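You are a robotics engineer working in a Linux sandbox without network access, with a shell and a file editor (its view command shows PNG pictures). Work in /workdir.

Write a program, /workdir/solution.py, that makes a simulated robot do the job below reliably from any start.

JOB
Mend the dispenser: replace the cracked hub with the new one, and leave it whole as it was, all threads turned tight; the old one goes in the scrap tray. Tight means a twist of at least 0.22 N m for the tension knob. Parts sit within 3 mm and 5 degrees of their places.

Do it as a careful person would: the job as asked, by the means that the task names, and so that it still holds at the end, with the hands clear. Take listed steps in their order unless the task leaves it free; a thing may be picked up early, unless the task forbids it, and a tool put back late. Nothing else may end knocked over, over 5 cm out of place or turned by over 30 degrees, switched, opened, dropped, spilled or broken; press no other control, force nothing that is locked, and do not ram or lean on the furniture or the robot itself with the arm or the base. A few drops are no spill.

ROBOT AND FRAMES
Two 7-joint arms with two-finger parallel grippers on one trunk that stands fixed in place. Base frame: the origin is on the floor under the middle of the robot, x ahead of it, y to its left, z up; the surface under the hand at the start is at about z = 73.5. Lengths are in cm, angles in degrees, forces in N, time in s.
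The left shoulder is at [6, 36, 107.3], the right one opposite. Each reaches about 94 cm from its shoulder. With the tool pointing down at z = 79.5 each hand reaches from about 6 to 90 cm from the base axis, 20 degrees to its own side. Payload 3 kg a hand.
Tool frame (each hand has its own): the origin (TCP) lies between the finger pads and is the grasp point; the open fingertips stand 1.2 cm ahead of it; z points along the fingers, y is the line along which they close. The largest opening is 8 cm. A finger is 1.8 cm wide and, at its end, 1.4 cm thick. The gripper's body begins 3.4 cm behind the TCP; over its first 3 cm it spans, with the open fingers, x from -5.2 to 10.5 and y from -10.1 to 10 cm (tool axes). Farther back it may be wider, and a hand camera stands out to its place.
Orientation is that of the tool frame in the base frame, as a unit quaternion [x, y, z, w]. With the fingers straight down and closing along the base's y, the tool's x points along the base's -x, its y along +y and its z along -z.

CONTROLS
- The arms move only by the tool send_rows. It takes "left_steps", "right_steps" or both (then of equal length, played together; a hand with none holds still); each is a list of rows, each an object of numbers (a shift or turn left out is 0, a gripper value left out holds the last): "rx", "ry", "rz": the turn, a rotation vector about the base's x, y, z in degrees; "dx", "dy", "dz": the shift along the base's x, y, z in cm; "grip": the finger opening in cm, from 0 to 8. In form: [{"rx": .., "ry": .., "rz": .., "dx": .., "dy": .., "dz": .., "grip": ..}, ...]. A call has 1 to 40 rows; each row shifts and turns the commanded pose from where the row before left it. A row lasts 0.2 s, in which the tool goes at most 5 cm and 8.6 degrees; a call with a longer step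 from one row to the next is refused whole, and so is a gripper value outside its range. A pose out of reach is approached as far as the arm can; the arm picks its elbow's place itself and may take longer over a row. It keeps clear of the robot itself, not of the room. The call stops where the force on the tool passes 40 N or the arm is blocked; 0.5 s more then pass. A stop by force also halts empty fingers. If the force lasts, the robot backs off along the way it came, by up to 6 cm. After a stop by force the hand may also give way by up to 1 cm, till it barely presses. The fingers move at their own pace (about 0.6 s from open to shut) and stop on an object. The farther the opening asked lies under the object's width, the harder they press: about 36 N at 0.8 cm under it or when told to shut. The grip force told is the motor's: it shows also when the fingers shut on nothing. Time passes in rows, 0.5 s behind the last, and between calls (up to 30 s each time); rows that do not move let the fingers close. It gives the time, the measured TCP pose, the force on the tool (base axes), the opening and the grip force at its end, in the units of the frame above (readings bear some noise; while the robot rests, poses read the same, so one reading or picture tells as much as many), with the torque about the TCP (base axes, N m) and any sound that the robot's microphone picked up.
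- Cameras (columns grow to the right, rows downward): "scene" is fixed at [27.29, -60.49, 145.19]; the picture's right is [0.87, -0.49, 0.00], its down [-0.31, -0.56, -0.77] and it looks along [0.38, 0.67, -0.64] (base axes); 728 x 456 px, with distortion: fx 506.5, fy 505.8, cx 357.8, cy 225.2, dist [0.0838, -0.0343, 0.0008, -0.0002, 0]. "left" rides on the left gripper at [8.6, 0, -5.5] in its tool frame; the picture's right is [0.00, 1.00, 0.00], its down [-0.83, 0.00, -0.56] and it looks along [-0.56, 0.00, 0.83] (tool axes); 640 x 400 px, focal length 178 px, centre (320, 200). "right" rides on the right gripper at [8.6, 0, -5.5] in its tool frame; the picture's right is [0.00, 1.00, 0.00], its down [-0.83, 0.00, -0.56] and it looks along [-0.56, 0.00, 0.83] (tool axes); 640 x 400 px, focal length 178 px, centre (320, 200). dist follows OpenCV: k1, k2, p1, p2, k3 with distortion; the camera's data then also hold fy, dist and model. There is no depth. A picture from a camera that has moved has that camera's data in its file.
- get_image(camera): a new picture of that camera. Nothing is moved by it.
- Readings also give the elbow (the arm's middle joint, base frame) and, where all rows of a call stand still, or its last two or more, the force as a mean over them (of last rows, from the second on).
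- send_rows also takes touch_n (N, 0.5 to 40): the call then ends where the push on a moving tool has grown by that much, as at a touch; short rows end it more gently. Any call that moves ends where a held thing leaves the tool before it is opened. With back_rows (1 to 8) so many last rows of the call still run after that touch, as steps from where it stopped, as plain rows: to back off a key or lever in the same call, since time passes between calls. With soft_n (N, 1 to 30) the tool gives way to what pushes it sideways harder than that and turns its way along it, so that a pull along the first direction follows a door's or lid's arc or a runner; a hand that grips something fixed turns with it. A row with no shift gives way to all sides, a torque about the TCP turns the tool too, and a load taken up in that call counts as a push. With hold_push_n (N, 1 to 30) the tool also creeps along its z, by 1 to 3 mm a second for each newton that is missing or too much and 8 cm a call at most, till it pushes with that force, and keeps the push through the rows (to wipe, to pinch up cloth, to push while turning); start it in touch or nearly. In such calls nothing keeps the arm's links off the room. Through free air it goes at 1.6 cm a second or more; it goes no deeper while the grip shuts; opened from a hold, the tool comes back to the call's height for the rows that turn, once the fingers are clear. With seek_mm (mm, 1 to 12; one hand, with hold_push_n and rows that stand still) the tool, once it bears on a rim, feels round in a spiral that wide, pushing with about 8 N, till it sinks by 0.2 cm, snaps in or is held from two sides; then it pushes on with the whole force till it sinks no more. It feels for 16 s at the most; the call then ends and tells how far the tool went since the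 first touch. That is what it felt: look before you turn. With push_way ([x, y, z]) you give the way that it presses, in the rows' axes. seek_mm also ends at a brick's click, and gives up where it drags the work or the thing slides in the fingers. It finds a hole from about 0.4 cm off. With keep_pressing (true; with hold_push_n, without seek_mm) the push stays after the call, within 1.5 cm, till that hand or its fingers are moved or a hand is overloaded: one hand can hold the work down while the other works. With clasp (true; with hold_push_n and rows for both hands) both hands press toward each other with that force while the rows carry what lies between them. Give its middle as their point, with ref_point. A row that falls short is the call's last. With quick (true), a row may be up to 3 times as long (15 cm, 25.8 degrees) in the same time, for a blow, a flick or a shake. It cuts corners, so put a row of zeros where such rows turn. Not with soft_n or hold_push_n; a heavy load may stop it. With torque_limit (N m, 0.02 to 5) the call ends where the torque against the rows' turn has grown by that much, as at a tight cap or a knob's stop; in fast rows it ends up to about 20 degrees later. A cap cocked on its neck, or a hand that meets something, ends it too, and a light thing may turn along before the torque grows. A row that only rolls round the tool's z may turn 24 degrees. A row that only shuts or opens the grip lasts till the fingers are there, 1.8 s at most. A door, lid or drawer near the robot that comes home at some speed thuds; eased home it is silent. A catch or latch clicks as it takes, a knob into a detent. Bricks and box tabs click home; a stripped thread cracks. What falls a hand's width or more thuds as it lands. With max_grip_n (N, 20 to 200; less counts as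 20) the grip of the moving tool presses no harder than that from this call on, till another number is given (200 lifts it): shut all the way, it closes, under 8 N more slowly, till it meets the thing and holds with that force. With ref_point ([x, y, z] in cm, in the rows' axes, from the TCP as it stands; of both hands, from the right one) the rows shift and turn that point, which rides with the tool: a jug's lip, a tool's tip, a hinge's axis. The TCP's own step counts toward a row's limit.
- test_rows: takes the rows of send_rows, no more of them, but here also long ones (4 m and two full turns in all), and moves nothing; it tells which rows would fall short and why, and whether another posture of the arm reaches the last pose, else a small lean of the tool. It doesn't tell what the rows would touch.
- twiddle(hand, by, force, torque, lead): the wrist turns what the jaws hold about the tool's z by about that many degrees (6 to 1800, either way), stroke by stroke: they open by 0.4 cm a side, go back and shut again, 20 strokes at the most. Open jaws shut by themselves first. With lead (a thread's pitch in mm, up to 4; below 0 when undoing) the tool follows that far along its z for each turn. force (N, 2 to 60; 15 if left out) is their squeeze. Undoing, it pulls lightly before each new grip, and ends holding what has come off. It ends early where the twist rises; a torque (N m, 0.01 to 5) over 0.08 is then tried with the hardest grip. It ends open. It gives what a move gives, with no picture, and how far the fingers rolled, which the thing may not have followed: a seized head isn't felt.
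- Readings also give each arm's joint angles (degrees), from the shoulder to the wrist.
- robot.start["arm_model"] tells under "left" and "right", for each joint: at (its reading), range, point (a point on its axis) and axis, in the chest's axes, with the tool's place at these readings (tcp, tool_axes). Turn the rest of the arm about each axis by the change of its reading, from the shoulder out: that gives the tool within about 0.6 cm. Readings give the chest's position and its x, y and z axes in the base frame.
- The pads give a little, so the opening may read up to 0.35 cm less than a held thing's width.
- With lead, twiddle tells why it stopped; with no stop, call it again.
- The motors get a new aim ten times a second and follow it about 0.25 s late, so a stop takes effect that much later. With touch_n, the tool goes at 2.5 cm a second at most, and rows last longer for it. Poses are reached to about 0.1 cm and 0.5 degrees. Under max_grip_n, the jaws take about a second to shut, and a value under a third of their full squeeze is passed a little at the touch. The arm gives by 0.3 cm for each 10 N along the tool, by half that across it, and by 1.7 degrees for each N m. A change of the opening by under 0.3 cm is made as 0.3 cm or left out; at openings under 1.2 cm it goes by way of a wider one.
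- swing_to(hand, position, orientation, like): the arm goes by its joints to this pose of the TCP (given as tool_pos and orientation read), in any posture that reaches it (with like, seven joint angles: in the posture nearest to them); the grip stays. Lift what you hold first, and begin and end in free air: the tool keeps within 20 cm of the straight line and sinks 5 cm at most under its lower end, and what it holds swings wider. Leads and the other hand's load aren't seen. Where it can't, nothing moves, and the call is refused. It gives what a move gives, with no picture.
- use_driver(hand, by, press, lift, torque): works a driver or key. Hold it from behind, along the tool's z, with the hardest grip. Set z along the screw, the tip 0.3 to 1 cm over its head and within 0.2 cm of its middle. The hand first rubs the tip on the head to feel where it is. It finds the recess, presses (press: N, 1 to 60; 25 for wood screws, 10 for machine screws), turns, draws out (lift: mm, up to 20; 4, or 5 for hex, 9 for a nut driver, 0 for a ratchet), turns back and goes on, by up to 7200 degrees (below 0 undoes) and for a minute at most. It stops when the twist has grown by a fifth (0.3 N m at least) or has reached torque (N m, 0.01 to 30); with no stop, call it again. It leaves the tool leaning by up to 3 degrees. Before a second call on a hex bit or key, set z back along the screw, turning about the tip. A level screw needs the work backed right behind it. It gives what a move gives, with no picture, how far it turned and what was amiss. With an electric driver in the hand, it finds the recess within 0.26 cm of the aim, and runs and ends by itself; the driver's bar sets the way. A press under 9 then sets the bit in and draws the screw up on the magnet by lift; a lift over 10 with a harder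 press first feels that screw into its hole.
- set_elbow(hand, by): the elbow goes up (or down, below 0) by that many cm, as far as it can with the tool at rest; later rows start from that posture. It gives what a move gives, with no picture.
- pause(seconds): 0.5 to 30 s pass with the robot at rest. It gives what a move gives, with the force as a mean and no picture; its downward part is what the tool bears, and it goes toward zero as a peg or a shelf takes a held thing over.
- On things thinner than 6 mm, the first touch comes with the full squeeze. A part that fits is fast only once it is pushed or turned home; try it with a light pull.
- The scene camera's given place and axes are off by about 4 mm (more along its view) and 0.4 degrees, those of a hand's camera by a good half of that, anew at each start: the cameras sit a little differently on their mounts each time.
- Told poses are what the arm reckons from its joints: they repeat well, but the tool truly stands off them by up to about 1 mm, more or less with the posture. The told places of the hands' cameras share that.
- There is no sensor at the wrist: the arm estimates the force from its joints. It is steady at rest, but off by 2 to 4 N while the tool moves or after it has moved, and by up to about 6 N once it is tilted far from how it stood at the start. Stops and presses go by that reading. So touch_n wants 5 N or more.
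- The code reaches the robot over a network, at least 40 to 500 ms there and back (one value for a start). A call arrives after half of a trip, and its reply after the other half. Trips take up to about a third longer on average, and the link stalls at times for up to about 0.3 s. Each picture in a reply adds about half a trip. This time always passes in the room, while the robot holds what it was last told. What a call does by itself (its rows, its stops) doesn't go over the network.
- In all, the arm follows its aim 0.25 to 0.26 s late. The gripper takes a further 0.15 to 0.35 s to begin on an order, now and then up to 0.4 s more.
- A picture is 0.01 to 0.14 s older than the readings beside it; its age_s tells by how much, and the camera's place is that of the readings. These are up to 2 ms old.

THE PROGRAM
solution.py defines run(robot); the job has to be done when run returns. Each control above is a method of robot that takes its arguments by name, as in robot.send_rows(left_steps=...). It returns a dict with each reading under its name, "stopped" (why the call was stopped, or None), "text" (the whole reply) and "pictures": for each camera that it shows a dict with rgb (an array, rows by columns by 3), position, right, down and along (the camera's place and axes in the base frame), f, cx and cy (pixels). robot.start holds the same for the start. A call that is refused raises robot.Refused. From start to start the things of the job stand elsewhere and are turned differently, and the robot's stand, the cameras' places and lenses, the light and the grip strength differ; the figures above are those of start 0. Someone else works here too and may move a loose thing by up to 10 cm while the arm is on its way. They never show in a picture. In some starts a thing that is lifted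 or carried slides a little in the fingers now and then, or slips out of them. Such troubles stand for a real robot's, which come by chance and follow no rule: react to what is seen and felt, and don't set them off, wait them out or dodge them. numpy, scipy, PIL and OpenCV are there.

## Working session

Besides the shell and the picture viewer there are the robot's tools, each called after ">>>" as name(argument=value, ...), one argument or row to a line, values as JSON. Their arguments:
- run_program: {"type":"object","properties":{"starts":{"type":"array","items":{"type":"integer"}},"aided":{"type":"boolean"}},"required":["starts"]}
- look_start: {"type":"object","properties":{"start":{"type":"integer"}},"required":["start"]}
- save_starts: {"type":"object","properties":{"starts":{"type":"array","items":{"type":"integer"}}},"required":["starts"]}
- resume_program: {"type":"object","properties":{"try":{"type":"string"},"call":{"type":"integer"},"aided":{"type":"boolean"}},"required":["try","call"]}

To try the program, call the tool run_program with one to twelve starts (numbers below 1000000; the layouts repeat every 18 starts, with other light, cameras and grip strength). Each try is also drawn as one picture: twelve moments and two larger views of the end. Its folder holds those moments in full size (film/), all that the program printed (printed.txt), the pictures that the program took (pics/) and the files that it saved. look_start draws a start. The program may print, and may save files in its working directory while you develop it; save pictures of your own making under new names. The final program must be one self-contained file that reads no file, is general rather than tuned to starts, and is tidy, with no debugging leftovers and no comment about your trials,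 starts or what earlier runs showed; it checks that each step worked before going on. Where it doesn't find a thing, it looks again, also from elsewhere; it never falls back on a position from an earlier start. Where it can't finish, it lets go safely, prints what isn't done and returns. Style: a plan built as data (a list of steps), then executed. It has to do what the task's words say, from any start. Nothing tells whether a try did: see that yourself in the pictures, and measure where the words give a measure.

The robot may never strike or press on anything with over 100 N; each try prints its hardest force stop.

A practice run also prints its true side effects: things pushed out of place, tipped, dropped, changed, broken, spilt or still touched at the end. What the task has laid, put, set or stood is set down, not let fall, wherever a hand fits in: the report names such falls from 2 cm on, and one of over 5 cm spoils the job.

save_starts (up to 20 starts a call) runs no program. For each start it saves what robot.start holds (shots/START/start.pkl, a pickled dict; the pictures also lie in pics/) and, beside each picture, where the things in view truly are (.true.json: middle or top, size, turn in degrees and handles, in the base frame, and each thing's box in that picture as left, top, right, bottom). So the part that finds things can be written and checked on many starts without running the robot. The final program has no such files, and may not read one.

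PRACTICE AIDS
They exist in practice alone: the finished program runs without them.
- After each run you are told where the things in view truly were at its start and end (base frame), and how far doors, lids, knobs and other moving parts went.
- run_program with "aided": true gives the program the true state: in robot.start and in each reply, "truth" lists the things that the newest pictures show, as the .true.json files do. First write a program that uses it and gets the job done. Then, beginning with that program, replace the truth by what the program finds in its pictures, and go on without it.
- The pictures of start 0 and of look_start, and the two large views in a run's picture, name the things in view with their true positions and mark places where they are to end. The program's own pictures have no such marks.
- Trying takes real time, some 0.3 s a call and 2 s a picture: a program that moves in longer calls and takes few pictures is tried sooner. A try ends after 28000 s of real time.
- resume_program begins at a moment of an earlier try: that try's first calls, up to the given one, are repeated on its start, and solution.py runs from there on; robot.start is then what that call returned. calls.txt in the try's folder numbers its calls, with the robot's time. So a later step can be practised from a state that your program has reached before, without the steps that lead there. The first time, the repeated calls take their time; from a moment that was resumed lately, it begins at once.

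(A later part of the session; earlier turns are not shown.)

```bash
cd /workdir; cat src/40_vision.py
```

```text
# ---------------------------------------------------------------- seeing

PALM_ROW = 345

# How much a pixel is like each colour, from its log ratios red/green (u) and blue/green (v) and its
# log brightness (w), all taken against the wood of the table.
COLOURS = {
    "wood": lambda u, v, w: ramp(-np.abs(u), -0.16, -0.08) * ramp(-np.abs(v), -0.2, -0.1),
    "blue": lambda u, v, w: ramp(v - u, 0.6, 0.9) * ramp(-u, 0.15, 0.3),
    "green": lambda u, v, w: ramp(-u - v, 0.08, 0.24) * ramp(-u, 0.15, 0.28),
    "yellow": lambda u, v, w: ramp(-v - 1.5 * np.maximum(u - 0.1, 0), 0.3, 0.55) * ramp(u, -0.25, -0.12),
    "orange": lambda u, v, w: ramp(u, 0.12, 0.24) * ramp(-v - 0.2 * u, -0.22, -0.1) * ramp(u + 0.2 * v, 0.02, 0.12),
    "red": lambda u, v, w: ramp(u, 0.15, 0.35) * ramp(v, -0.2, -0.05),
    "neutral": lambda u, v, w: ramp(v - u, 0.06, 0.19) * ramp(u - v, -0.85, -0.65) * ramp(u + v, -0.2, -0.1),
    "black": lambda u, v, w: COLOURS["neutral"](u, v, w) * ramp(-w, 0.15, 0.42),
    "grey": lambda u, v, w: COLOURS["neutral"](u, v, w) * ramp(w, -0.7, -0.5),
    "pale": lambda u, v, w: COLOURS["neutral"](u, v, w) * ramp(w, -0.42, -0.22),
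    "dark": lambda u, v, w: np.maximum(COLOURS["black"](u, v, w), ramp(-w, 0.7, 1.0)),
    "glare": lambda u, v, w: COLOURS["neutral"](u, v, w) * ramp(w, 0.15, 0.3),
    "film": lambda u, v, w: np.max([COLOURS[colour](u, v, w) for colour in ("green", "dark", "glare")], 0),
    "paper": lambda u, v, w: ramp(v - u, 0.12, 0.24) * ramp(w, -0.45, -0.2),
}


class View:
    """A picture with its camera. The spheres are parts of the robot that may hide things."""

    def __init__(self, picture, camera, spheres, mount=np.zeros(6), fingers=np.zeros((0, 4))):
        self.camera, self.fingers = camera, fingers
        self.rgb = np.ascontiguousarray(picture["rgb"][:None if camera == "scene" else PALM_ROW], np.float32)
        self.size = np.array(self.rgb.shape[1::-1])
        self.focal = np.array([picture["f"], picture.get("fy", picture["f"])])
        self.centre = np.array([picture["cx"], picture["cy"]])
        self.dist = np.array(picture.get("dist", np.zeros(5)), float)
        self.told = camera_pose(picture)
        self.remount(mount)
        self.spheres = spheres[np.linalg.norm(spheres[:, :3] - self.eye, axis=1) > spheres[:, 3] + 2]
        self.maps = {}
        log = np.log(cv2.GaussianBlur(self.rgb, (0, 0), 0.7) + 8)
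        tone = np.dstack([log[..., 0] - log[..., 1], log[..., 2] - log[..., 1], log.mean(2)])
        self.tone = tone - self._wood(tone)

    def remount(self, mount):
        """Shift and turn the camera against its told pose, in its own axes."""
        pose = self.told.outer(Pose(mount[:3], turn(mount[3:])))
        self.eye, self.axes = pose.position, pose.axes

    def _wood(self, tone):
        grid = np.stack(np.meshgrid(np.arange(35.0, 100, 1.5), np.arange(-45.0, 60, 1.5), TABLE), -1).reshape(-1, 3)
        uv = self.project(grid)
        seen = self.sample(tone, uv[self.inside(uv)])
        wood = np.array([0.19, -0.33, 4.97], np.float32)
        for reach in (0.2, 0.12, 0.07):
            near = seen[np.linalg.norm(seen[:, :2] - wood[:2], axis=1) < reach]
            if len(near) > 30:
                wood = np.median(near, 0)
        return wood

    def like(self, colour):
        if colour not in self.maps:
            self.maps[colour] = COLOURS[colour](*np.moveaxis(self.tone, 2, 0)).astype(np.float32)
        return self.maps[colour]

    def like_thing(self, thing):
        """As like; in the tray, whose floor is a dark grey too, only a pale grey counts."""
        return self.like("pale" if (thing.colour, thing.place) == ("grey", "tray") else thing.colour)

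    def depth(self, points):
        return (points - self.eye) @ self.axes[:, 2]

    def project(self, points):
        local = (points - self.eye) @ self.axes
        xy = local[..., :2] / np.maximum(local[..., 2:], 1e-3)
        if self.dist.any():
            k1, k2, p1, p2, k3 = self.dist
            x, y = xy[..., 0], xy[..., 1]
            r2 = np.minimum(x * x + y * y, 1.2)
            gain = 1 + r2 * (k1 + r2 * (k2 + r2 * k3))
            xy = np.stack([x * gain + 2 * p1 * x * y + p2 * (r2 + 2 * x * x),
                           y * gain + 2 * p2 * x * y + p1 * (r2 + 2 * y * y)], -1)
        return np.where(local[..., 2:] > 0.3, xy * self.focal + self.centre, -9999.0)

    def hit(self, pixel, z):
        """Where the ray through a pixel comes down to height z, or None."""
        xy = cv2.undistortPoints(((pixel - self.centre) / self.focal).reshape(1, 1, 2), np.eye(3), self.dist).ravel()
        ray = self.axes @ [xy[0], xy[1], 1]
        reach = (z - self.eye[2]) / ray[2] if ray[2] < -0.05 else -1
        return self.eye + ray * reach if reach > 0 else None

    def inside(self, uv, margin=2):
        return np.all((uv > margin) & (uv < self.size - 1 - margin), -1)

    @staticmethod
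    def sample(image, uv):
        """Values of an image at pixels of any shape (..., 2)."""
        flat = np.ascontiguousarray(uv, np.float32).reshape(-1, 2)
        padded = np.zeros((len(flat) // 256 + 1, 256, 2), np.float32)
        padded.reshape(-1, 2)[:len(flat)] = flat
        out = cv2.remap(image, padded, None, cv2.INTER_LINEAR, borderMode=cv2.BORDER_REPLICATE)
        return out.reshape((-1,) + image.shape[2:])[:len(flat)].reshape(uv.shape[:-1] + image.shape[2:])

    def hull(self, points):
        """Corners of the outline of a convex piece, as points and as pixels."""
        points = points[self.depth(points) > 0.5]
        if len(points) < 3:
            return None
        uv = self.project(points)
        order = cv2.convexHull(uv.astype(np.float32), returnPoints=False).ravel()
        return (points[order], uv[order]) if len(order) > 2 else None

    def hidden(self, points, middle, others):
        """Which points, of a thing with that middle, lie outside the picture or behind something."""
        uv = self.project(points)
        out = ~self.inside(uv)
        rays, reach = unit(points - self.eye), np.linalg.norm(points - self.eye, axis=1)
        for spheres, limit in ((self.spheres, reach[:, None]), (self.fingers, np.inf)):
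            to = spheres[:, :3] - self.eye
            along = rays @ to.T
            out |= ((along > 0) & (along < limit) & ((to * to).sum(1) - along ** 2 < spheres[:, 3] ** 2)).any(1)
        for other in others:
            if isinstance(other, Leaflet):
                out |= other.screens(self.eye, points)
            elif not (isinstance(other, Tray) and other.holds(middle)):
                for piece in other.blockers():
                    nearer = np.linalg.norm(piece.mean(0) - self.eye) < np.linalg.norm(middle - self.eye)
                    hull = self.hull(piece) if nearer else None
                    if hull is not None:
                        out |= (beyond(hull[1], uv) < 1.5) & (points[:, 2] < piece[:, 2].max() - 0.05)
        return out

    def outline(self, thing, count=72):
        """Points along a thing's outline, with their pixels, outward normals and their piece's middle pixel."""
        hulls = [h for h in map(self.hull, thing.surfaces()) if h is not None]
        found = [(np.zeros((0, 3)),) + (np.zeros((0, 2)),) * 3]
        for hull in hulls:
            points, uv = (np.vstack([a, a[:1]]) for a in hull)
            edges = np.diff(uv, axis=0)
            lengths = np.linalg.norm(edges, axis=1) + 1e-9
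            ends = np.cumsum(lengths)
            marks = (np.arange(count) + 0.5) / count * ends[-1]
            k = np.searchsorted(ends, marks)
            spots = points[k + 1] + (points[k] - points[k + 1]) * ((ends[k] - marks) / lengths[k])[:, None]
            pixels, middle = self.project(spots), (uv.min(0) + uv.max(0)) / 2
            normals = unit(edges[k, ::-1] * [1, -1])
            keep = np.ones(count, bool)
            for other in hulls:
                if other is not hull:
                    keep &= beyond(other[1], pixels) > 0.5
            found.append((spots[keep], pixels[keep], normals[keep], np.tile(middle, (keep.sum(), 1))))
        return [np.vstack(column) for column in zip(*found)]

    def match(self, thing, others):
        """How well a thing at its pose matches the picture (1 at best), and how much this view counts."""
        points, uv, normals, middles = self.outline(thing, 36)
        if len(points) < 8:
            return 0.0, 0.0
        seen = ~self.hidden(points, thing.middle, others)
        width = self.focal[0] * 2 * thing.radius / max(self.depth(thing.middle), 1)
        if seen.mean() < 0.3 or width < 7:
            return 0.0, 0.0
        like, uv, normals, middles = self.like_thing(thing), uv[seen], normals[seen], middles[seen]
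        within = self.sample(like, np.array([middles + (uv - middles) * k for k in thing.PROBES])).mean()
        around = self.sample(like, uv + normals * (2 + 0.1 * width)).mean()
        return float(within - around), float(seen.mean() ** 2 * min(width / 25, 2))

    def edges(self, thing, others, reach, with_bore=False):
        """Edges near a thing's outline: its points, their normals, the edge pixels and their weights."""
        points, uv, normals, _ = self.outline(thing)
        is_bore = np.zeros(len(points), bool)
        if with_bore and thing.bore and thing.axis @ unit(self.eye - thing.point(thing.height)) > 0.3:
            rim = lathe((thing.bore, thing.height))[::2] @ thing.axes.T + thing.position
            pixels = self.project(rim)
            across = unit((np.roll(pixels, 1, 0) - np.roll(pixels, -1, 0))[:, ::-1] * [1, -1])
            across *= np.sign(((pixels.mean(0) - pixels) * across).sum(1))[:, None]
            points, uv, normals = np.vstack([points, rim]), np.vstack([uv, pixels]), np.vstack([normals, across])
            is_bore = np.r_[is_bore, np.ones(len(rim), bool)]
        keep = ~self.hidden(points, thing.middle, others)
        points, uv, normals, is_bore = points[keep], uv[keep], normals[keep], is_bore[keep]
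        steps = np.arange(-reach - 3, reach + 3.1, 0.5)
        lines = uv[:, None] + normals[:, None] * steps[:, None]
        colour, like = self.sample(self.rgb, lines), self.sample(self.like_thing(thing), lines)
        face = colour[is_bore, :3].mean(1, keepdims=True)
        change = np.linalg.norm(colour[is_bore] - face, axis=2) / (np.linalg.norm(face, axis=2) + 30)
        like[is_bore] = np.minimum.accumulate(1 - ramp(change, 0.05, 0.17), axis=1)
        spots = np.arange(6, len(steps) - 6)
        drop = sum(like[:, spots - k] - like[:, spots + k] for k in (2, 3, 4, 5)) / 4
        slope = np.linalg.norm(colour[:, spots + 1] - colour[:, spots - 1], axis=2)
        best = np.argmax(np.maximum(drop, 0) * np.sqrt(slope) * np.exp(-0.5 * (steps[spots] / reach) ** 2), 1)
        rows = np.arange(len(points))
        window = colour[rows[:, None], spots[best, None] + np.arange(-4, 5)]
        gain = np.maximum(np.einsum("nkc,nc->nk", np.diff(window, axis=1), window[:, -1] - window[:, 0]), 0) ** 2
        offset = steps[spots[best]] + (gain @ np.arange(-1.75, 1.8, 0.5)) / (gain.sum(1) + 1e-9)
        return points, normals, uv + normals * offset[:, None], ramp(drop[rows, best], 0.15, 0.55)

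    def misfit(self, points, normals, pixels):
        """Pixels by which the edges lie beyond the points, and the gradient of that for a shift of each point."""
        uv = self.project(points)
        gradient = np.stack([((self.project(points + d) - uv) * normals).sum(1) for d in np.eye(3) * 0.01], 1) * 100
        return ((pixels - uv) * normals).sum(1), gradient

    def blobs(self, thing):
        """Where the thing's middle would be for each patch of its colour that has about its size."""
        like = self.like("green") if isinstance(thing, Roll) else self.like_thing(thing)
        mask = cv2.morphologyEx((like > 0.4).astype(np.uint8), cv2.MORPH_OPEN, np.ones((2, 2), np.uint8))
        count, _, stats, centres = cv2.connectedComponentsWithStats(mask)
        out = []
        for k in np.flatnonzero(stats[:, 4] > 12):
            point = self.hit(centres[k] - 0.5, TABLE + min(thing.height / 2, thing.radius)) if k else None
            if point is not None:
                area = stats[k, 4] * (self.depth(point) / self.focal[0]) ** 2
                if 0.2 < area / (thing.radius * (2.4 * thing.radius + 1.2 * thing.height)) < 4:
                    out.append(point)
        return out


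def camera_pose(picture):
    axes = np.column_stack([picture["right"], picture["down"], picture["along"]])
    return Pose(picture["position"], Rotation.from_matrix(axes).as_matrix())


def beyond(corners, uv):
    """About how many pixels each of uv lies outside a convex outline (below 0 inside)."""
    normals = unit((np.roll(corners, -1, 0) - corners)[:, ::-1] * [1, -1])
    return (uv @ normals.T - (corners * normals).sum(1)).max(1)


def match(thing, views, others):
    """The match of a thing over several views, and how much they count together."""
    scores, weights = np.array([v.match(thing, others) for v in views]).T
    return float(scores @ weights / (weights.sum() + 1e-9)), float(weights.sum())


def fit(thing, views, others, slack, play=2.0, frame=np.eye(3), pivot=None, with_bore=False):
    """A copy of the thing, moved so that its outline lies on the edges in the views, and the share that does.

    slack: how far it may be expected to be shifted along (cm) and turned about (degrees) the frame's axes;
    play: how far off (cm) its outline may be at first; pivot: the height on its axis about which it turns.
    """
    spread = np.r_[slack[:3], np.radians(slack[3:]), 0.4 * bool(thing.spins), 0.3] + 1e-5

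    def refine(pose):
        moved, share = np.zeros(8), 0.0
        for share_of_play in (1, 1, 0.6, 0.35, 0.2, 0.1, 0, 0):
            centre = pose.point(pose.height / 2 if pivot is None else pivot)
            normal, right, good, count = np.diag(spread ** -2), -moved / spread ** 2, 0.0, 1e-9
            for view in views:
                reach = int(np.clip(share_of_play * play * view.focal[0] / max(view.depth(centre), 3), 2, 30))
                points, normals, pixels, weights = view.edges(pose, others, reach, with_bore and reach < 9)
                if len(points) < 6:
                    continue
                miss, gradient = view.misfit(points, normals, pixels)
                miss -= moved[7]
                lever = np.cross(points - centre, gradient)
                rows = np.column_stack([gradient @ frame, lever @ frame, lever @ pose.axis, np.ones(len(miss))])
                good, count = good + np.sum((weights > 0.3) * np.exp(-0.3 * miss ** 2)), count + len(miss)
                weights = weights / (1 + (miss / (0.35 * reach)) ** 2) * (0.2 if view.camera == "scene" else 1)
                normal, right = normal + (rows.T * weights) @ rows, right + (rows.T * weights) @ miss
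            step = np.linalg.solve(normal, right)
            moved, share = moved + step, good / count
            spin = turn(frame @ step[3:6] + pose.axis * step[6])
            pose = pose.at(centre + frame @ step[:3] + spin @ (pose.position - centre), spin @ pose.axes)
        return pose, share

    starts = [thing.at(thing.position, thing.axes @ turn(UP * np.radians(spin))) for spin in thing.spins or [0]]
    return max(map(refine, starts), key=lambda result: result[1])


def settle(thing, views, others, play=2.0):
    """Fit a thing that stands or lies on a level surface."""
    return fit(thing, views, others, (3, 3, 0, 0, 0, 25 if 10 < thing.tilt < 170 else 0), play)[0]


def fit_held(part, view, tool):
    """Fit a part between the jaws, where it can slide and pivot but hardly move along the line of closing.

    It is taken to have stayed as it was unless another pose fits clearly better.
    """
    pivot = np.clip((tool.position - part.position) @ part.axis, 0, part.height)
    still = fit(part, [view], [], (0.2, 0.1, 0.2, 0.5, 1, 0.5), 0.25, tool.axes, pivot, True)
    slid = [fit(part.at(part.position + UP * z), [view], [], (0.6, 0.15, 0.6, 1, 6, 1), 1.0, tool.axes, pivot, True)
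            for z in (0, -0.8, 0.8)]
    best = max(slid, key=lambda result: result[1])
    return best if best[1] > still[1] + 0.06 else still


def fit_mount(groups, views, others, doubt):
    """The shift and turn of a camera on its mount with which its views agree on where some things stand.

    The things of a group stand on one axis, which may be as far as doubt (cm) from where it is believed to be.
    """
    marks = [(g, thing) for g, group in enumerate(groups) for thing in group]
    spread = np.r_[[0.3] * 3, np.radians([0.35] * 3), [0.03] * 3 * len(views), [doubt] * 2 * len(groups), [0.3] * len(marks)]
    state = np.zeros(len(spread))
    for reach in (12, 8, 5, 3, 2, 2):
        normal, right = np.diag(spread ** -2), -state / spread ** 2
        for i, view in enumerate(views):
            view.remount(state[:6])
            stray = slice(6 + 3 * i, 9 + 3 * i)
            view.eye = view.eye + state[stray]
            for k, (g, thing) in enumerate(marks):
                shift, blur = 6 + 3 * len(views) + 2 * g + np.arange(2), k - len(marks)
                thing = thing.at(thing.position + [*state[shift], 0])
                points, normals, pixels, weights = view.edges(thing, [o for o in others if o.name != thing.name], reach)
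                miss, gradient = view.misfit(points, normals, pixels)
                miss -= state[blur]
                rows = np.zeros((len(miss), len(state)))
                rows[:, :3], rows[:, stray] = -gradient @ view.axes, -gradient
                rows[:, 3:6] = -np.cross(points - view.eye, gradient) @ view.axes
                rows[:, shift], rows[:, blur] = gradient[:, :2], 1
                weights = weights / (1 + (miss / (0.3 * reach)) ** 2)
                normal, right = normal + (rows.T * weights) @ rows, right + (rows.T * weights) @ miss
        state = state + np.linalg.solve(normal, right)
    for view in views:
        view.remount(state[:6])
    return state[:6]


def find_leaflet(leaflet, views):
    """The leaflet where the views show paper inside its edges, wood in front and its blue disc, or None."""
    def on_board(across, up):
        return np.column_stack([np.multiply(up, leaflet.LEAN), across, np.multiply(up, leaflet.TOP)])

    span, rise = np.linspace(-20, 20, 14), np.linspace(0.03, 0.4, 4)
    probes = [("paper", on_board(np.tile(span, 3), np.repeat([0.025, 0.45, 0.86], 14)), 1.0),
              ("paper", on_board(np.repeat([-20.2, 20.2], 4), np.tile(rise, 2)), 0.5),
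              ("wood", np.array([[x, y, 0] for x in (-1.2, -3) for y in span]), 1.0),
              ("wood", np.array([[x, y, 0] for x in (0, 2) for y in (-22.5, 22.5)]), 0.5),
              ("blue", on_board([-15.2, -15.2, -11.8, -18.6], [0.09, 0.33, 0.21, 0.21]), 0.7)]

    def score(poses):
        cos, sin = np.cos(np.radians(poses[:, 2:])), np.sin(np.radians(poses[:, 2:]))
        total = np.zeros(len(poses))
        for colour, (x, y, z), weight in ((c, p.T, w) for c, p, w in probes):
            points = np.stack([poses[:, :1] + cos * x - sin * y, poses[:, 1:2] + sin * x + cos * y, 0 * cos + z + TABLE], -1)
            for view in views:
                uv = view.project(points)
                total += weight * (view.sample(view.like(colour), uv) * view.inside(uv)).mean(1)
        return total / len(views) / sum(p[2] for p in probes)

    def grid(*axes):
        return np.stack(np.meshgrid(*axes), -1).reshape(-1, 3)

    poses = grid(np.arange(50.0, 115, 2), np.arange(-50.0, 60, 3), np.arange(-30.0, 31, 6))
    for size in (1.0, 0.4):
        scores = np.concatenate([score(chunk) for chunk in np.array_split(poses, len(poses) // 4000 + 1)])
        around = grid(*[np.arange(-2, 3) * size * k for k in (1, 1.3, 2.5)])
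        poses = (poses[np.argsort(-scores)[:8], None] + around).reshape(-1, 3)
    scores = score(poses)
    x, y, yaw = poses[np.argmax(scores)]
    return leaflet.at([x, y, TABLE], turn(UP * np.radians(yaw))) if scores.max() > 0.35 else None


def is_on_table(spot, view, others):
    """Whether a spot that a view shows lies on the tray, on the foot, or amid the table's wood and not behind the leaflet."""
    if any(isinstance(other, Leaflet) and other.screens(view.eye, spot[None])[0] for other in others):
        return False
    ring = view.project(np.array([at_height(spot + 8 * heading(a), TABLE) for a in range(0, 360, 20)]))
    wood = view.sample(view.like("wood"), ring[view.inside(ring)])
    return 25 < spot[0] < 110 and abs(spot[1]) < 85 and (wood.sum() > 2 or any(other.floor(spot) > TABLE for other in others))


def find(thing, views, others, reach):
    """The thing lying anywhere on the table, the foot or the tray in any of its resting poses, or None."""
    spots = []
    for view in views:
        for spot in view.blobs(thing):
            fresh = all(np.linalg.norm(spot - other) > 1.5 for other in spots)
            if fresh and thing.may_be_at(spot, reach) and is_on_table(spot, view, others):
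                spots.append(spot)
    guesses = []
    for spot in spots:
        poses = resting_poses(thing, spot, others)
        scores = [match(p, views, others) for p in poses[:1] + poses[1::4]]
        if max(s for s, _ in scores) > 0.15:
            guesses.append((max(s * min(w, 1) for s, w in scores), poses))
    guesses.sort(key=lambda g: -g[0])
    fitted = [best_fit(sorted(poses, key=lambda p: -match(p, views, others)[0])[:3] + poses[:1], views, others)
              for _, poses in guesses[:3]]
    pose, score = max(fitted, key=lambda f: f[1], default=(None, 0))
    if score > 0.4 and isinstance(thing, Part):
        pose, score = best_fit([pose] + resting_poses(thing, pose.middle, others), views, others, 1.2)
    return pose if score > 0.5 else None


def resting_poses(thing, spot, others):
    """The ways in which a thing can rest at a spot, the upright one first."""
    floor = max([TABLE] + [other.floor(spot) for other in others if isinstance(thing, Part)])
    return [thing.resting(spot, tilt, azimuth, floor) for tilt in thing.rests
            for azimuth in (range(0, 360, 30) if tilt % 180 else range(0, 180, 30) if isinstance(thing, Tray) else [0])]


def best_fit(poses, views, others, play=2.0):
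    """Of several poses of a thing, the one that fits the views best, and its match; in doubt the upright one."""
    results = []
    for pose in poses:
        pose = settle(pose, views, others, play)
        score, weight = match(pose, views, others)
        share = fit(pose, views, others, np.zeros(6), 0)[1]
        results.append((0.5 * score + share + 0.12 * (pose.tilt < 10) / max(weight, 0.5), pose, score * min(1, weight / 0.4)))
    return max(results, key=lambda r: r[0])[1:]
```

```bash
cd /workdir; cat src/50_hand.py src/60_bench.py
```

```text
# ---------------------------------------------------------------- driving a hand

class Trouble(Exception):
    """Something went otherwise than it should have."""


class Shortfall(Trouble):
    """An arm did not get as far as it was sent."""


class Hand:
    """One arm with its gripper, and the part that it holds.

    rest: the pose and posture in which it waits; shunned: poses at which it has failed;
    clear: whether its fingers are away from any part, so that it may rise straight up.
    """

    CAMERA = Pose([8.56, 0, -5.47], np.column_stack([[0, 1, 0], unit([-0.8268, 0, -0.5625]), unit([-0.5625, 0, 0.8268])]))

    def __init__(self, robot, side):
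        start = robot.start
        self.robot, self.side = robot, side
        self.arm = Arm(start["arm_model"][side], np.array(start["chest position"]), start["chest axes"])
        self._read(start)
        self.home, self.aim = self.q, self.pose
        self.rest, self.shunned = (self.pose, self.q), []
        self.load, self.grasp, self.held_width = None, None, 0.0
        self.parked, self.clear = False, True

    def _read(self, reply):
        self.q = np.array(reply[f"{self.side}_joint angles"])
        self.pose = Pose(reply[f"{self.side}_tool_pos"], Rotation.from_quat(reply[f"{self.side}_orientation"]).as_matrix())
        self.width = reply[f"{self.side}_gripper_width"]

    def _call(self, control, **arguments):
        try:
            reply = getattr(self.robot, control)(**arguments)
        except self.robot.Refused as refusal:
            self.aim = self.pose
            raise Trouble(f"{control} was refused: {refusal}") from None
        self._read(reply)
        self.parked = False
        shift, degrees = self.aim.distance_to(self.pose)
        self.aim = self.pose if reply["stopped"] or shift > 0.2 or degrees > 1.2 else self.aim.towards(self.pose, 0.4)
        return reply

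    def fail(self, pose, what, kind=Trouble):
        self.shunned.append(pose)
        raise kind(f"the {self.side} arm {what}")

    def spheres(self):
        return np.vstack([self.arm.body(self.q)[0], self.pose.place(hand_spheres(self.width))])

    def take_pose_from(self, picture):
        """The camera's told pose is steadier than the tool's reading."""
        self.pose = camera_pose(picture).outer(self.CAMERA.inner(Pose(np.zeros(3), np.eye(3))))
        self.aim = self.aim.towards(self.pose, 0.6)

    def move(self, *poses, step=2.5, degrees=6.0, grip=None, **limits):
        """Go in straight lines through the poses; returns whether one of the limits ended the move."""
        path, last = [], self.aim
        for pose in poses:
            path += [last] * (2 * bool(path)) + last.steps_to(pose, step, degrees)
            last = pose
        for first in range(0, len(path), 40):
            rows = []
            for pose in path[first:first + 40]:
                shift, spin = self.aim.way_to(pose)
                rows.append(dict(zip(("dx", "dy", "dz", "rx", "ry", "rz"), np.r_[shift, np.degrees(spin)].tolist())))
                self.aim = pose
            if grip is not None:
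                rows[0]["grip"] = float(min(grip, 8))
            stopped = self._call("send_rows", **{f"{self.side}_steps": rows}, **limits)["stopped"]
            if stopped and "left the tool" in stopped:
                self._call("pause", seconds=1)
                self.check_hold()
                raise Trouble(f"the load of the {self.side} hand has shifted")
            self.check_hold()
            if stopped:
                return True if limits else self.fail(self.pose, f"was {stopped}")
            shift, angle = self.pose.distance_to(pose)
            if shift > 1 or angle > 4:
                self.fail(pose, "fell short of its aim", Shortfall)
        return False

    def roll_to(self, wrist):
        """Roll the tool about its own axis until the last joint reads that angle."""
        by = np.radians(wrist - self.q[6]) * np.sign(self.arm.axes[6] @ self.arm.tool[:, 2])
        self.move(*[Pose(self.aim.position, self.aim.axes @ turn(UP * by * share)) for share in (0.5, 1)], degrees=8)

    def swing(self, pose, q):
        self.shunned.append(pose)
        stopped = self._call("swing_to", hand=self.side, position=pose.position.tolist(),
                             orientation=Rotation.from_matrix(pose.axes).as_quat().tolist(), like=q.tolist())["stopped"]
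        if stopped:
            raise Trouble(f"the {self.side} arm was {stopped}")
        self.shunned.pop()

    def press_and_turn(self, by, step, **limits):
        """Roll the tool about its own axis while it bears down; returns whether a limit ended that."""
        roll = dict(zip(("rx", "ry", "rz"), (self.aim.axes[:, 2] * np.copysign(step, by)).tolist()))
        rows = [{}] * 5 + [roll] * round(abs(by) / step)
        stopped = self._call("send_rows", **{f"{self.side}_steps": rows}, hold_push_n=20, **limits)["stopped"]
        self.aim = self.pose
        return bool(stopped)

    def twiddle(self, by, torque, lead):
        return self._call("twiddle", hand=self.side, by=by, force=30, torque=torque, lead=lead)

    def grip(self, width):
        self._call("send_rows", **{f"{self.side}_steps": [{"grip": float(min(width, 8))}]})

    def hold(self, part, width):
        """Shut the jaws on a part that should be that wide."""
        self.grip(0)
        if abs(self.width - width) > 0.55:
            part.place = "lost"
            self.fail(self.pose, f"shut its jaws to {self.width:.1f} cm instead of {width:.1f} cm on the {part.name}")
        self.load, self.grasp, self.held_width = part, self.pose.inner(part.pose), self.width
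        part.place = "hand"

    def check_hold(self):
        if self.load is None:
            return
        part = self.load
        part.adopt(self.pose.outer(self.grasp))
        if self.width < self.held_width - 1.2:
            self.load, part.place = None, "lost"
            raise Trouble(f"the {part.name} has slipped out of the jaws")

    def release(self, place):
        self.load.place, self.load = place, None
        self.grip(self.held_width + 2)


# ---------------------------------------------------------------- what is known of the table

class Bench:
    """The hands and the things, kept up to date from pictures."""

    def __init__(self, robot):
        self.robot = robot
        self.hands = [Hand(robot, side) for side in ("left", "right")]
        self.things = make_things()
        self.mounts = {camera: np.zeros(6) for camera in ("scene", "left", "right")}
        self.rod_azimuth = None
        self.leaflet, self.foot, self.tray, self.scrap, self.roll, self.plug, self.knob = (
            self.things[name] for name in ("leaflet", "foot", "tray", "cracked hub", "roll", "plug", "knob"))

    def partner(self, hand):
        return next(other for other in self.hands if other is not hand)

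    def view(self, camera, picture=None):
        picture = picture or self.robot.get_image(camera=camera)["pictures"][camera]
        spheres, fingers = [], np.zeros((0, 4))
        for hand in self.hands:
            if hand.side == camera:
                hand.take_pose_from(picture)
                hand.check_hold()
                fingers = hand.pose.place(finger_spheres(hand.width))
            else:
                spheres.append(hand.spheres())
        self.restack()
        return View(picture, camera, np.vstack(spheres), self.mounts[camera], fingers)

    def all_views(self):
        return [self.view(camera) for camera in self.mounts]

    def seated(self, part):
        """A copy of a part at its place on the rod."""
        return part.at(self.foot.point(part.seat), np.eye(3)).on("rod")

    def restack(self):
        """Let the parts follow what bears them."""
        for part in self.things.values():
            if part.place == "rod" and self.foot.position is not None:
                part.position = self.foot.point(part.seat)
        if self.plug.place == "roll" and self.roll.position is not None:
            self.plug.adopt(Pose(self.roll.point(Plug.IN_ROLL), self.roll.axes))

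    def bearer(self, thing):
        """The roll for the plug that sits in it, else the thing itself."""
        return self.roll if thing.place == "roll" else thing

    def others(self, *things):
        """Every thing of known pose but these."""
        names = {t.name for t in things}
        return [t for t in self.things.values()
                if t.position is not None and self.bearer(t).place != "lost" and not names & {t.name, self.bearer(t).name}]

    def stack(self):
        return [self.foot] + [t for t in self.things.values() if self.bearer(t).place == "rod"]

    def shows(self, thing, views):
        """Whether the views show a thing right at its pose; None if they can't tell."""
        score, weight = match(thing, views, self.others(thing))
        return score > 0.35 if weight > 0.15 else None

    def confirm(self, thing, views, play=2.0, blur=0.0):
        """Whether the views show a resting thing about where it is believed to be; None if they can't tell.

        If they do, its pose is refined, unless they put it off by less than their blur (cm).
        A view that only grazes the table can't tell how far away the thing is.
        """
        others, views = self.others(thing), [v for v in views if angle_between(v.eye - thing.middle, UP) < 66]
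        if not views or match(thing, views, others)[1] < 0.15:
            return None
        fitted = settle(thing, views, others, play)
        if match(fitted, views, others)[0] < 0.4:
            return False
        if np.linalg.norm(fitted.middle - thing.middle) >= blur:
            thing.adopt(fitted)
            self.restack()
        return True

    def locate(self, thing, views, reach):
        """A copy of a thing where the views show it, be that on the rod, in the tray or on the table, or None."""
        if thing is self.leaflet:
            return find_leaflet(thing, views)
        others = self.others(thing, *(self.stack() if thing is self.foot else []))
        if not isinstance(thing, Part):
            return find(thing.on("table"), views, others, reach)
        seat = self.seated(thing)
        if thing.may_be_at(seat.middle, reach) and self.shows(seat, views):
            return seat
        if thing is self.scrap:
            found = find(thing.on("tray"), views, others, reach)
            if found is not None and self.tray.holds(found.middle):
                return found
        return find(thing.on("table"), views, others, reach)

    def search(self, thing, views, reach=np.inf):
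        """Look for a thing within reach of where it was; returns whether it was found."""
        found = self.locate(thing, views, reach)
        if found is None:
            return False
        thing.adopt(found)
        thing.place, thing.inspected = found.place, False
        self.restack()
        if thing is self.roll:
            self.check_plug(views)
        return True

    def check_plug(self, views):
        """See whether the plug sits in the roll, and at which end."""
        roll, plug, before = self.roll, self.plug, self.plug.place
        beside = before == "table" and np.linalg.norm(plug.middle - roll.middle) < 7
        if before not in ("roll", "lost") and not beside:
            return
        plug.place = "roll"
        others = self.others(roll)
        ends = [settle(end, views, others) for end in [roll] + [roll.reversed()] * (roll.tilt > 10)]
        caps = [Thing(plug.name, "black", [Roll.CAP]).at(end.position, end.axes) for end in ends]
        scores, weights = np.array([match(cap, views, others) for cap in caps]).T
        if scores.max() > 0.35 or weights.min() < 0.15 and before == "roll":
            roll.adopt(ends[np.argmax(scores)])
        else:
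            plug.place = "table" if beside else "lost"
        self.restack()

    def review(self, views):
        """Follow up the things on the table that are no longer where they were; returns those that moved."""
        moved = []
        for thing in self.others(self.leaflet):
            if thing.place != "table":
                continue
            score, weight = match(thing, views, self.others(thing))
            before = thing.middle
            if weight > 0.3 and score < 0.45 and self.confirm(thing, views, blur=0.6) is False:
                self.search(thing, views, 14)
            if np.linalg.norm(thing.middle - before) > 1.5:
                print(f"The {thing.name} has been moved.")
                moved.append(thing)
        return moved

    def face(self, part, view):
        """What shows the pose of a held part best. The side of the roll mirrors the table, so that is its top."""
        if part is not self.roll or angle_between(part.axis, view.eye - part.point(part.height)) > 50:
            return part
        if part.plugged and part.is_bare(view):
            self.plug.place = "lost"
            raise Trouble("the plug is no longer in the roll")
        return self.plug if part.plugged else part.rim()

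    def measure_load(self, hand, view):
        """Find how the part sits in the jaws now; returns whether that has changed much.

        The cracked hub needs no exact aim and shows too poorly in the hand's shadow.
        """
        part, face, before = hand.load, self.face(hand.load, view), hand.grasp
        if part is self.scrap:
            return False
        fitted, share = fit_held(face, view, hand.pose)
        if share > 0.4:
            part.adopt(fitted.pose.outer(face.pose.inner(part.pose)))
            self.restack()
            hand.grasp = hand.pose.inner(part.pose)
        shift = np.linalg.norm(hand.grasp.position - before.position)
        return shift > 0.5 or angle_between(hand.grasp.axes[:, 2], before.axes[:, 2]) > 3

    def can_twiddle(self, held):
        """Whether the knob, held at that pose in the tool frame, would turn true with the wrist."""
        off = held.position + held.axes[:, 2] * self.knob.fitting.height
        return angle_between(held.axes[:, 2], -UP) < 4 and np.hypot(off[0], off[1]) < 0.22 and abs(off[2]) < 0.6
```

```bash
cd /workdir; cat src/70_planner.py
```

```text
# ---------------------------------------------------------------- planning moves

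Pick = namedtuple("Pick", "cost hand grasp pose q_hover onward q_onward")
Put = namedtuple("Put", "cost route spot")

BACK = 6.0


def squeeze(gap, least, ample):
    """A cost that is 0 with ample room, 1 with the least that will do, and infinite below that."""
    return np.where(gap < least, np.inf, ramp(-gap, -ample, -least) ** 2)


def gap(spheres, things):
    """The least room between each set of spheres (..., count, 4) and the things."""
    gaps = [(t.distance(spheres[..., :3]) - spheres[..., 3]).min(-1) for t in things]
    return np.min(gaps, 0) if gaps else np.full(spheres.shape[:-2], 99.0)


def headroom(spheres):
    return (spheres[..., 2] - spheres[..., 3]).min(-1) - TABLE


def lean_towards(thing, azimuth):
    return np.degrees(np.arctan2(thing.axis @ heading(azimuth), thing.axis[2]))


def grasp_pose(part, grasp, azimuth):
    """The tool's pose for a grasp, lifted where the hand would else meet the table."""
    axes = tool_axes(azimuth, grasp.angle - lean_towards(part, azimuth))
    pose = Pose(part.point(grasp.height) - axes[:, 2] * grasp.ahead, axes)
    return pose.shifted(UP * max(0, 0.17 - headroom(pose.place(hand_spheres(8)))))


def grasp_angle(held):
    """The angle between the fingers and the axis of a part that is held at a pose in the tool frame."""
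    return np.degrees(np.arctan2(held.axes[0, 2], -held.axes[2, 2]))


def holding_pose(held, target, azimuth):
    """The tool's pose that brings a part, held at a pose in the tool frame, to the target."""
    axes = tool_axes(azimuth, grasp_angle(held) - lean_towards(target, azimuth))
    axes = turn_between(axes @ held.axes[:, 2], target.axis) @ axes
    return Pose(target.position - axes @ held.position, axes)


def grasp_azimuths(part):
    """The azimuths at which level jaws close square to the part's axis."""
    return bearing(part.axis) + np.array([0, 180]) if 10 < part.tilt < 170 else np.arange(-180, 180, 15)


def pads_meet(part, grasp, azimuth):
    """Whether the pads get down to the place of a grasp, and shut on it without meeting a wider piece first."""
    pose = grasp_pose(part, grasp, azimuth)
    pads = pose.place(finger_spheres(grasp.width + 0.8))
    return pose.position[2] < part.point(grasp.height)[2] + 0.9 and gap(pads, [part]) > 0


def grasp_options(part, fitting):
    """Pairs of a grasp and an azimuth from which to take the part."""
    if fitting:
        return [(part.fitting, azimuth) for azimuth in grasp_azimuths(part)]
    waists = [(part.fitting.height, part.fitting.width)] if part.tilt < 10 else part.waists
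    options = [(Grasp(wrapped(tilt + lean_towards(part, azimuth)), height, 0.2, width), azimuth)
               for azimuth in grasp_azimuths(part) for tilt in (-34, -18, 0, 18, 34, 46, 56) for height, width in waists]
    return [option for option in options if pads_meet(part, *option)]


class Planner:
    """Finds ways for one hand, and for the part that it is to move, among the things as they are known."""

    # The least room that will do, the room that is ample, and the leeway given once a part is held.
    ROOMS = np.array([
        (3, 25, 2.5),  # degrees from a joint to its end
        (32, 60, 4),  # bend of the elbow
        (3.5, 9, 0.7),  # from the arm to the rest of the robot
        (1, 6, 0.5),  # from the arm to things and the table
        (0.8, 4, 0.4),  # from the hand to things
        (0, 1e-3, 0.25),  # from the hand to the table and to the things that it has to come near
        (0.8, 2, 0.4),  # from the held part to things
    ])

    def __init__(self, bench, hand, part=None, ignored=()):
        self.bench, self.hand, self.arm, self.part = bench, hand, hand.arm, part
        self.own = [t for t in bench.things.values() if bench.bearer(t) is part]
        self.things = bench.others(*self.own, *ignored)
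        self.stack = [t for t in bench.stack() if t in self.things]
        other = bench.partner(hand)
        body = other.arm.body(other.rest[1])
        self.robot = np.vstack([self.arm.column(), other.arm.column(), body[0], other.arm.bulk(body, Pose.stack(other.rest[:1]))[0, -4:]])
        self.least = self.ROOMS[:, 0].copy()
        if hand.load is not None:
            now = self.rooms(hand.q[None], Pose.stack([hand.pose]))[:3, 0]
            self.least -= self.ROOMS[:, 2]
            self.least[:3] = np.minimum(self.least[:3], now - 0.2)

    def rooms(self, q, poses, opening=8.0, load=None, tight=()):
        """The room of each kind in ROOMS that postures leave."""
        body, hand = self.arm.body(q), poses.place(hand_spheres(opening))
        bulk = self.arm.bulk(body, poses)[:, :, None]
        loose = [t for t in self.things if t not in tight]
        return np.array([
            self.arm.slack(q), q[:, 3],
            (np.linalg.norm(bulk[..., :3] - self.robot[:, :3], axis=-1) - bulk[..., 3] - self.robot[:, 3]).min((1, 2)),
            np.minimum(gap(body, self.things), headroom(body)),
            gap(hand, loose), np.minimum(gap(hand, tight), headroom(hand)),
            gap(hand, []) if load is None else gap(poses.place(load), loose)])

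    def strain(self, q, poses, **carrying):
        """The cost of postures: of their lack of room, and of their likeness to those that have failed."""
        cost = squeeze(self.rooms(q, poses, **carrying), self.least[:, None], self.ROOMS[:, 1:2]).sum(0)
        for pose in self.hand.shunned:
            shift, angle = poses.distance_to(pose)
            cost += 1.5 * ramp(-shift, -12, -4) * ramp(-angle, -50, -15)
        return cost

    def follow(self, q, route, leaving=False, **carrying):
        """The postures at the end of routes that are followed by rows, and the worst strain on the way.

        With leaving, the first leg rises from where the hand already is, and may lack room.
        """
        q, cost = np.array(np.broadcast_to(q, (len(route[0].position), 7))), np.zeros(len(route[0].position))
        for leg, (start, end) in enumerate(zip(route, route[1:])):
            for poses in start.steps_to(end, 2.5, 10):
                live = np.isfinite(cost)
                if live.any():
                    before = q[live]
                    q[live], miss = self.arm.solve(before, poses[live], 2)
                    jump = np.abs(q[live] - before).max(1)
                    strain = np.minimum(self.strain(q[live], poses[live], **carrying), 3 if leaving and leg == 0 else np.inf)
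                    cost[live] = np.maximum(cost[live], strain + squeeze(-miss, -0.3, -0.1) + squeeze(-jump, -25, -14))
        return q, cost

    def postures(self, poses, **carrying):
        """Comfortable postures for poses, and their strain."""
        q, miss = self.arm.solve(np.tile(self.hand.home, (len(poses.position), 1)), poses, 26, 0.3)
        return q, self.strain(q, poses, **carrying) + squeeze(-miss, -0.3, -0.1)

    def best_pose(self, poses, dislike=None):
        """The best of some poses, with the posture in which to come down to it, or None."""
        poses = Pose.stack(poses)
        q, cost = self.postures(poses)
        q_hover, way = self.follow(q, [poses, poses.raised_to(HOVER)])
        cost = np.maximum(cost, way) + (dislike(self.arm.body(q)) if dislike else 0)
        best = np.argmin(cost)
        return (poses[best], q_hover[best]) if np.isfinite(cost[best]) else None

    def can_swing(self, start, end):
        q = np.linspace(start, end, 30)
        poses = self.arm.pose(q)
        spheres = np.concatenate([self.arm.body(q), poses.place(hand_spheres(8))], 1)
        return min(gap(spheres, self.things).min(), headroom(spheres).min()) > 2.5

    def load_shape(self, held):
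        """Spheres in the tool frame that cover the part, with the plug if that rides in it."""
        return np.vstack([held.outer(self.part.pose.inner(t.pose)).place(t.spheres()) for t in self.own])

    def off_side(self, azimuths):
        """Side grasps at the rod keep to one azimuth, so that what is left of the camera's errors cancels."""
        if self.part.fitting.angle < 30 or self.bench.rod_azimuth is None:
            return 0.0
        return 0.006 * np.minimum(np.abs(wrapped(azimuths - self.bench.rod_azimuth)), 60)

    def approaches(self, options, onward, tight):
        """Of some pairs of a grasp and an azimuth, those that can be reached and then shifted onward; the best first."""
        poses = Pose.stack([grasp_pose(self.part, *option) for option in options])
        opening = min(8, max(grasp.width for grasp, _ in options) + 3.5)
        q, cost = self.postures(poses, opening=opening, tight=self.own + tight)
        live = np.flatnonzero(np.isfinite(cost))
        if not live.size:
            return []
        poses, q, cost = poses[live], q[live], cost[live]
        near = poses.backed(BACK)
        q_hover, way_in = self.follow(q, [poses, near, near.raised_to(HOVER)], opening=opening, tight=self.own + tight)
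        q_onward, way_out = self.follow(q, [poses, poses.shifted(onward)], opening=opening, tight=tight)
        cost = np.max([cost, way_in, way_out], 0) + 0.1 * np.abs(q - self.hand.home).mean(1) / 30
        if self.part.place == "rod":
            cost += self.off_side(np.array([options[k][1] for k in live]))
        if options[0][0] != self.part.fitting:
            cost += 0.3 * (1 + poses.axes[:, 2, 2])
        return [Pick(cost[k], self.hand, options[live[k]][0], poses[k], q_hover[k], poses[k].shifted(onward), q_onward[k])
                for k in np.argsort(cost)[:np.isfinite(cost).sum()]]

    def picks(self, fitting):
        """The best few ways to take the part and lift it, for each kind of grasp; the best first."""
        part, picks = self.part, []
        lift = UP * (ROD_TIP + 2 - part.seat if part.place == "rod" else 5)
        tight = self.stack if self.bench.foot.floor(part.middle) > TABLE else []
        for pick in self.approaches(grasp_options(part, fitting), lift, tight):
            if sum(np.allclose(pick.grasp, other.grasp, atol=0.3) for other in picks) < (3 if fitting else 1):
                picks.append(pick)
        return picks

    def drags(self):
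        """Ways to pinch the part from any side and draw it to where it lies freer and nearer; the best first."""
        part = self.part
        shifts = np.array([8 * heading(a) for a in range(0, 360, 20)])
        shape = part.pose.place(part.spheres())
        room = sum(np.minimum(gap(shape + np.pad(shifts * share, ((0, 0), (0, 1)))[:, None], self.things), 12 * share) / share
                   for share in (0.2, 0.5, 1))
        room -= np.maximum(np.linalg.norm(part.middle + shifts - [56, 0.4 * self.arm.shoulder[1], TABLE], axis=1), 15)
        options = [(Grasp(tilt + lean_towards(part, azimuth), part.height / 2, 0.2, 2 * part.radius), azimuth)
                   for azimuth in range(-180, 180, 15) for tilt in (-18, 0, 18, 34, 46)]
        return self.approaches(options, shifts[np.argmax(room)], self.things)

    def put_on_rod(self, q, start, held, width):
        """The best way from a pose to the part's seat: past a look at the foot, over the tip and down."""
        foot, part = self.bench.foot, self.part
        seat = self.bench.seated(part)
        azimuths = start.azimuth + np.arange(-150, 151, 15)
        ends = Pose.stack([holding_pose(held, seat, azimuth) for azimuth in azimuths])
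        over = ends.shifted(UP * (ROD_TIP + 2 - part.seat))
        sight = over
        if part.fitting.angle > 30:
            sight = Pose.stack([Pose(at_height(foot.position - 14 * heading(a), TABLE + 15), tool_axes(a, 48)) for a in azimuths])
        starts = Pose.stack([start] * len(azimuths))
        best = None
        high = Pose(sight.raised_to(over.position[0, 2]).position, over.axes)
        extra = 0.002 * np.abs(azimuths - start.azimuth) + self.off_side(azimuths)
        for level in (sight.position[0, 2], over.position[0, 2]):
            route = [starts, starts.raised_to(level), sight.raised_to(level), sight, high, over]
            put = self.finish(q, route, ends, self.stack, held, width, extra)
            if put and (best is None or put.cost + 0.3 < best.cost):
                best = put._replace(spot=seat)
        return best

    def put_down(self, q, start, held, width, spots, floor=TABLE, tight=()):
        """The best way from a pose to set the part down, as upright as can be, on one of the spots (point, cost)."""
        part = self.part
        leans = {side * lean: abs(lean - part.nearest_rest(lean)) / 60 + np.sqrt(part.nearest_rest(lean)) / 3
                 for lean in part.leans for side in (1, -1) if -45 < wrapped(grasp_angle(held) - side * lean) < 85}
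        options = [(part.resting(spot, lean, azimuth, floor), azimuth, cost + extra + 0.002 * abs(azimuth - start.azimuth))
                   for spot, cost in spots for lean, extra in leans.items() for azimuth in start.azimuth + np.arange(-150, 151, 30)]
        if not options:
            return None
        ends = Pose.stack([holding_pose(held, target, azimuth) for target, azimuth, _ in options])
        extra = np.array([cost + self.lies_awkwardly(target) for target, _, cost in options])
        keep = np.argsort(extra + self.postures(ends, opening=width, tight=tight)[1])[:40]
        ends, starts, best = ends[keep], Pose.stack([start] * len(keep)), None
        for rise in (5, ROD_TIP + 2):
            above = ends.shifted(UP * rise)
            level = np.maximum(above.position[:, 2], start.position[2])
            route = [starts, starts.raised_to(level), above.raised_to(level), ends.shifted(UP * 5)]
            put = self.finish(q, route, ends, tight, held, width, extra[keep])
            if put and (best is None or put.cost + 0.3 < best.cost):
                best = put._replace(spot=options[keep[put.spot]][0])
        return best

    def lies_awkwardly(self, target):
        """A part that has to be laid down is the harder to stand up later, the more its top points away from the arm."""
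        away = unit(at_height(target.position - self.arm.shoulder, 0))
        return (target.nearest_rest(target.tilt) > 0) * (1 + target.axis @ away)

    def finish(self, q, route, ends, tight, held, width, extra):
        """The best of some routes, each continued down to its end pose and away from there with open jaws."""
        load, away = self.load_shape(held), ends.backed(BACK)
        q, carry = self.follow(q, route, self.hand.load is not None, opening=width, load=load)
        q, lower = self.follow(q, [route[-1], ends], opening=width, load=load, tight=tight)
        q, leave = self.follow(q, [ends, away, away.raised_to(HOVER)], opening=min(8, width + 2), tight=tight)
        cost = np.max([carry, lower, leave], 0) + extra
        best = np.argmin(cost)
        return Put(cost[best], [poses[best] for poses in route[1:] + [ends]], best) if np.isfinite(cost[best]) else None

    def free_spots(self, spots, cost, lanes, fitting):
        """The best of some spots, with their costs, for the part to stand free and for this hand to take it again."""
        part = self.part
        columns = np.array([[0, 0, z, part.radius] for z in (1, part.height)]) + np.pad(spots, ((0, 0), (0, 1)))[:, None]
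        cost = cost + 2 * squeeze(gap(columns, self.things), 3, 13) + np.linalg.norm((spots - part.middle)[:, :2], axis=1) / 60
        for lane in lanes:
            room = np.linalg.norm(columns[:, :, None, :3] - lane[:, :3], axis=3) - lane[:, 3] - part.radius
            cost += 3 * ramp(-room.min((1, 2)), -5, -1)
        grasp, found = part.fitting if fitting else part.fitting._replace(angle=0), []
        order = np.argsort(cost)[:np.isfinite(cost).sum()]
        while len(order) and (len(found) < 8 or found[0][1] > cost[order[0]] + 0.3):
            batch, order = order[:50], order[50:]
            poses = Pose.stack([grasp_pose(part.resting(spots[k]), grasp, a) for k in batch for a in range(-180, 180, 30)])
            q, strain = self.postures(poses)
            strain = np.maximum(strain, self.follow(q, [poses, poses.backed(BACK)])[1])
            total = cost[batch] + np.sort(strain.reshape(len(batch), -1))[:, :2].mean(1)
            found = sorted(found + [f for f in zip(spots[batch], total) if np.isfinite(f[1])], key=lambda f: f[1])
        return found[:8]
```

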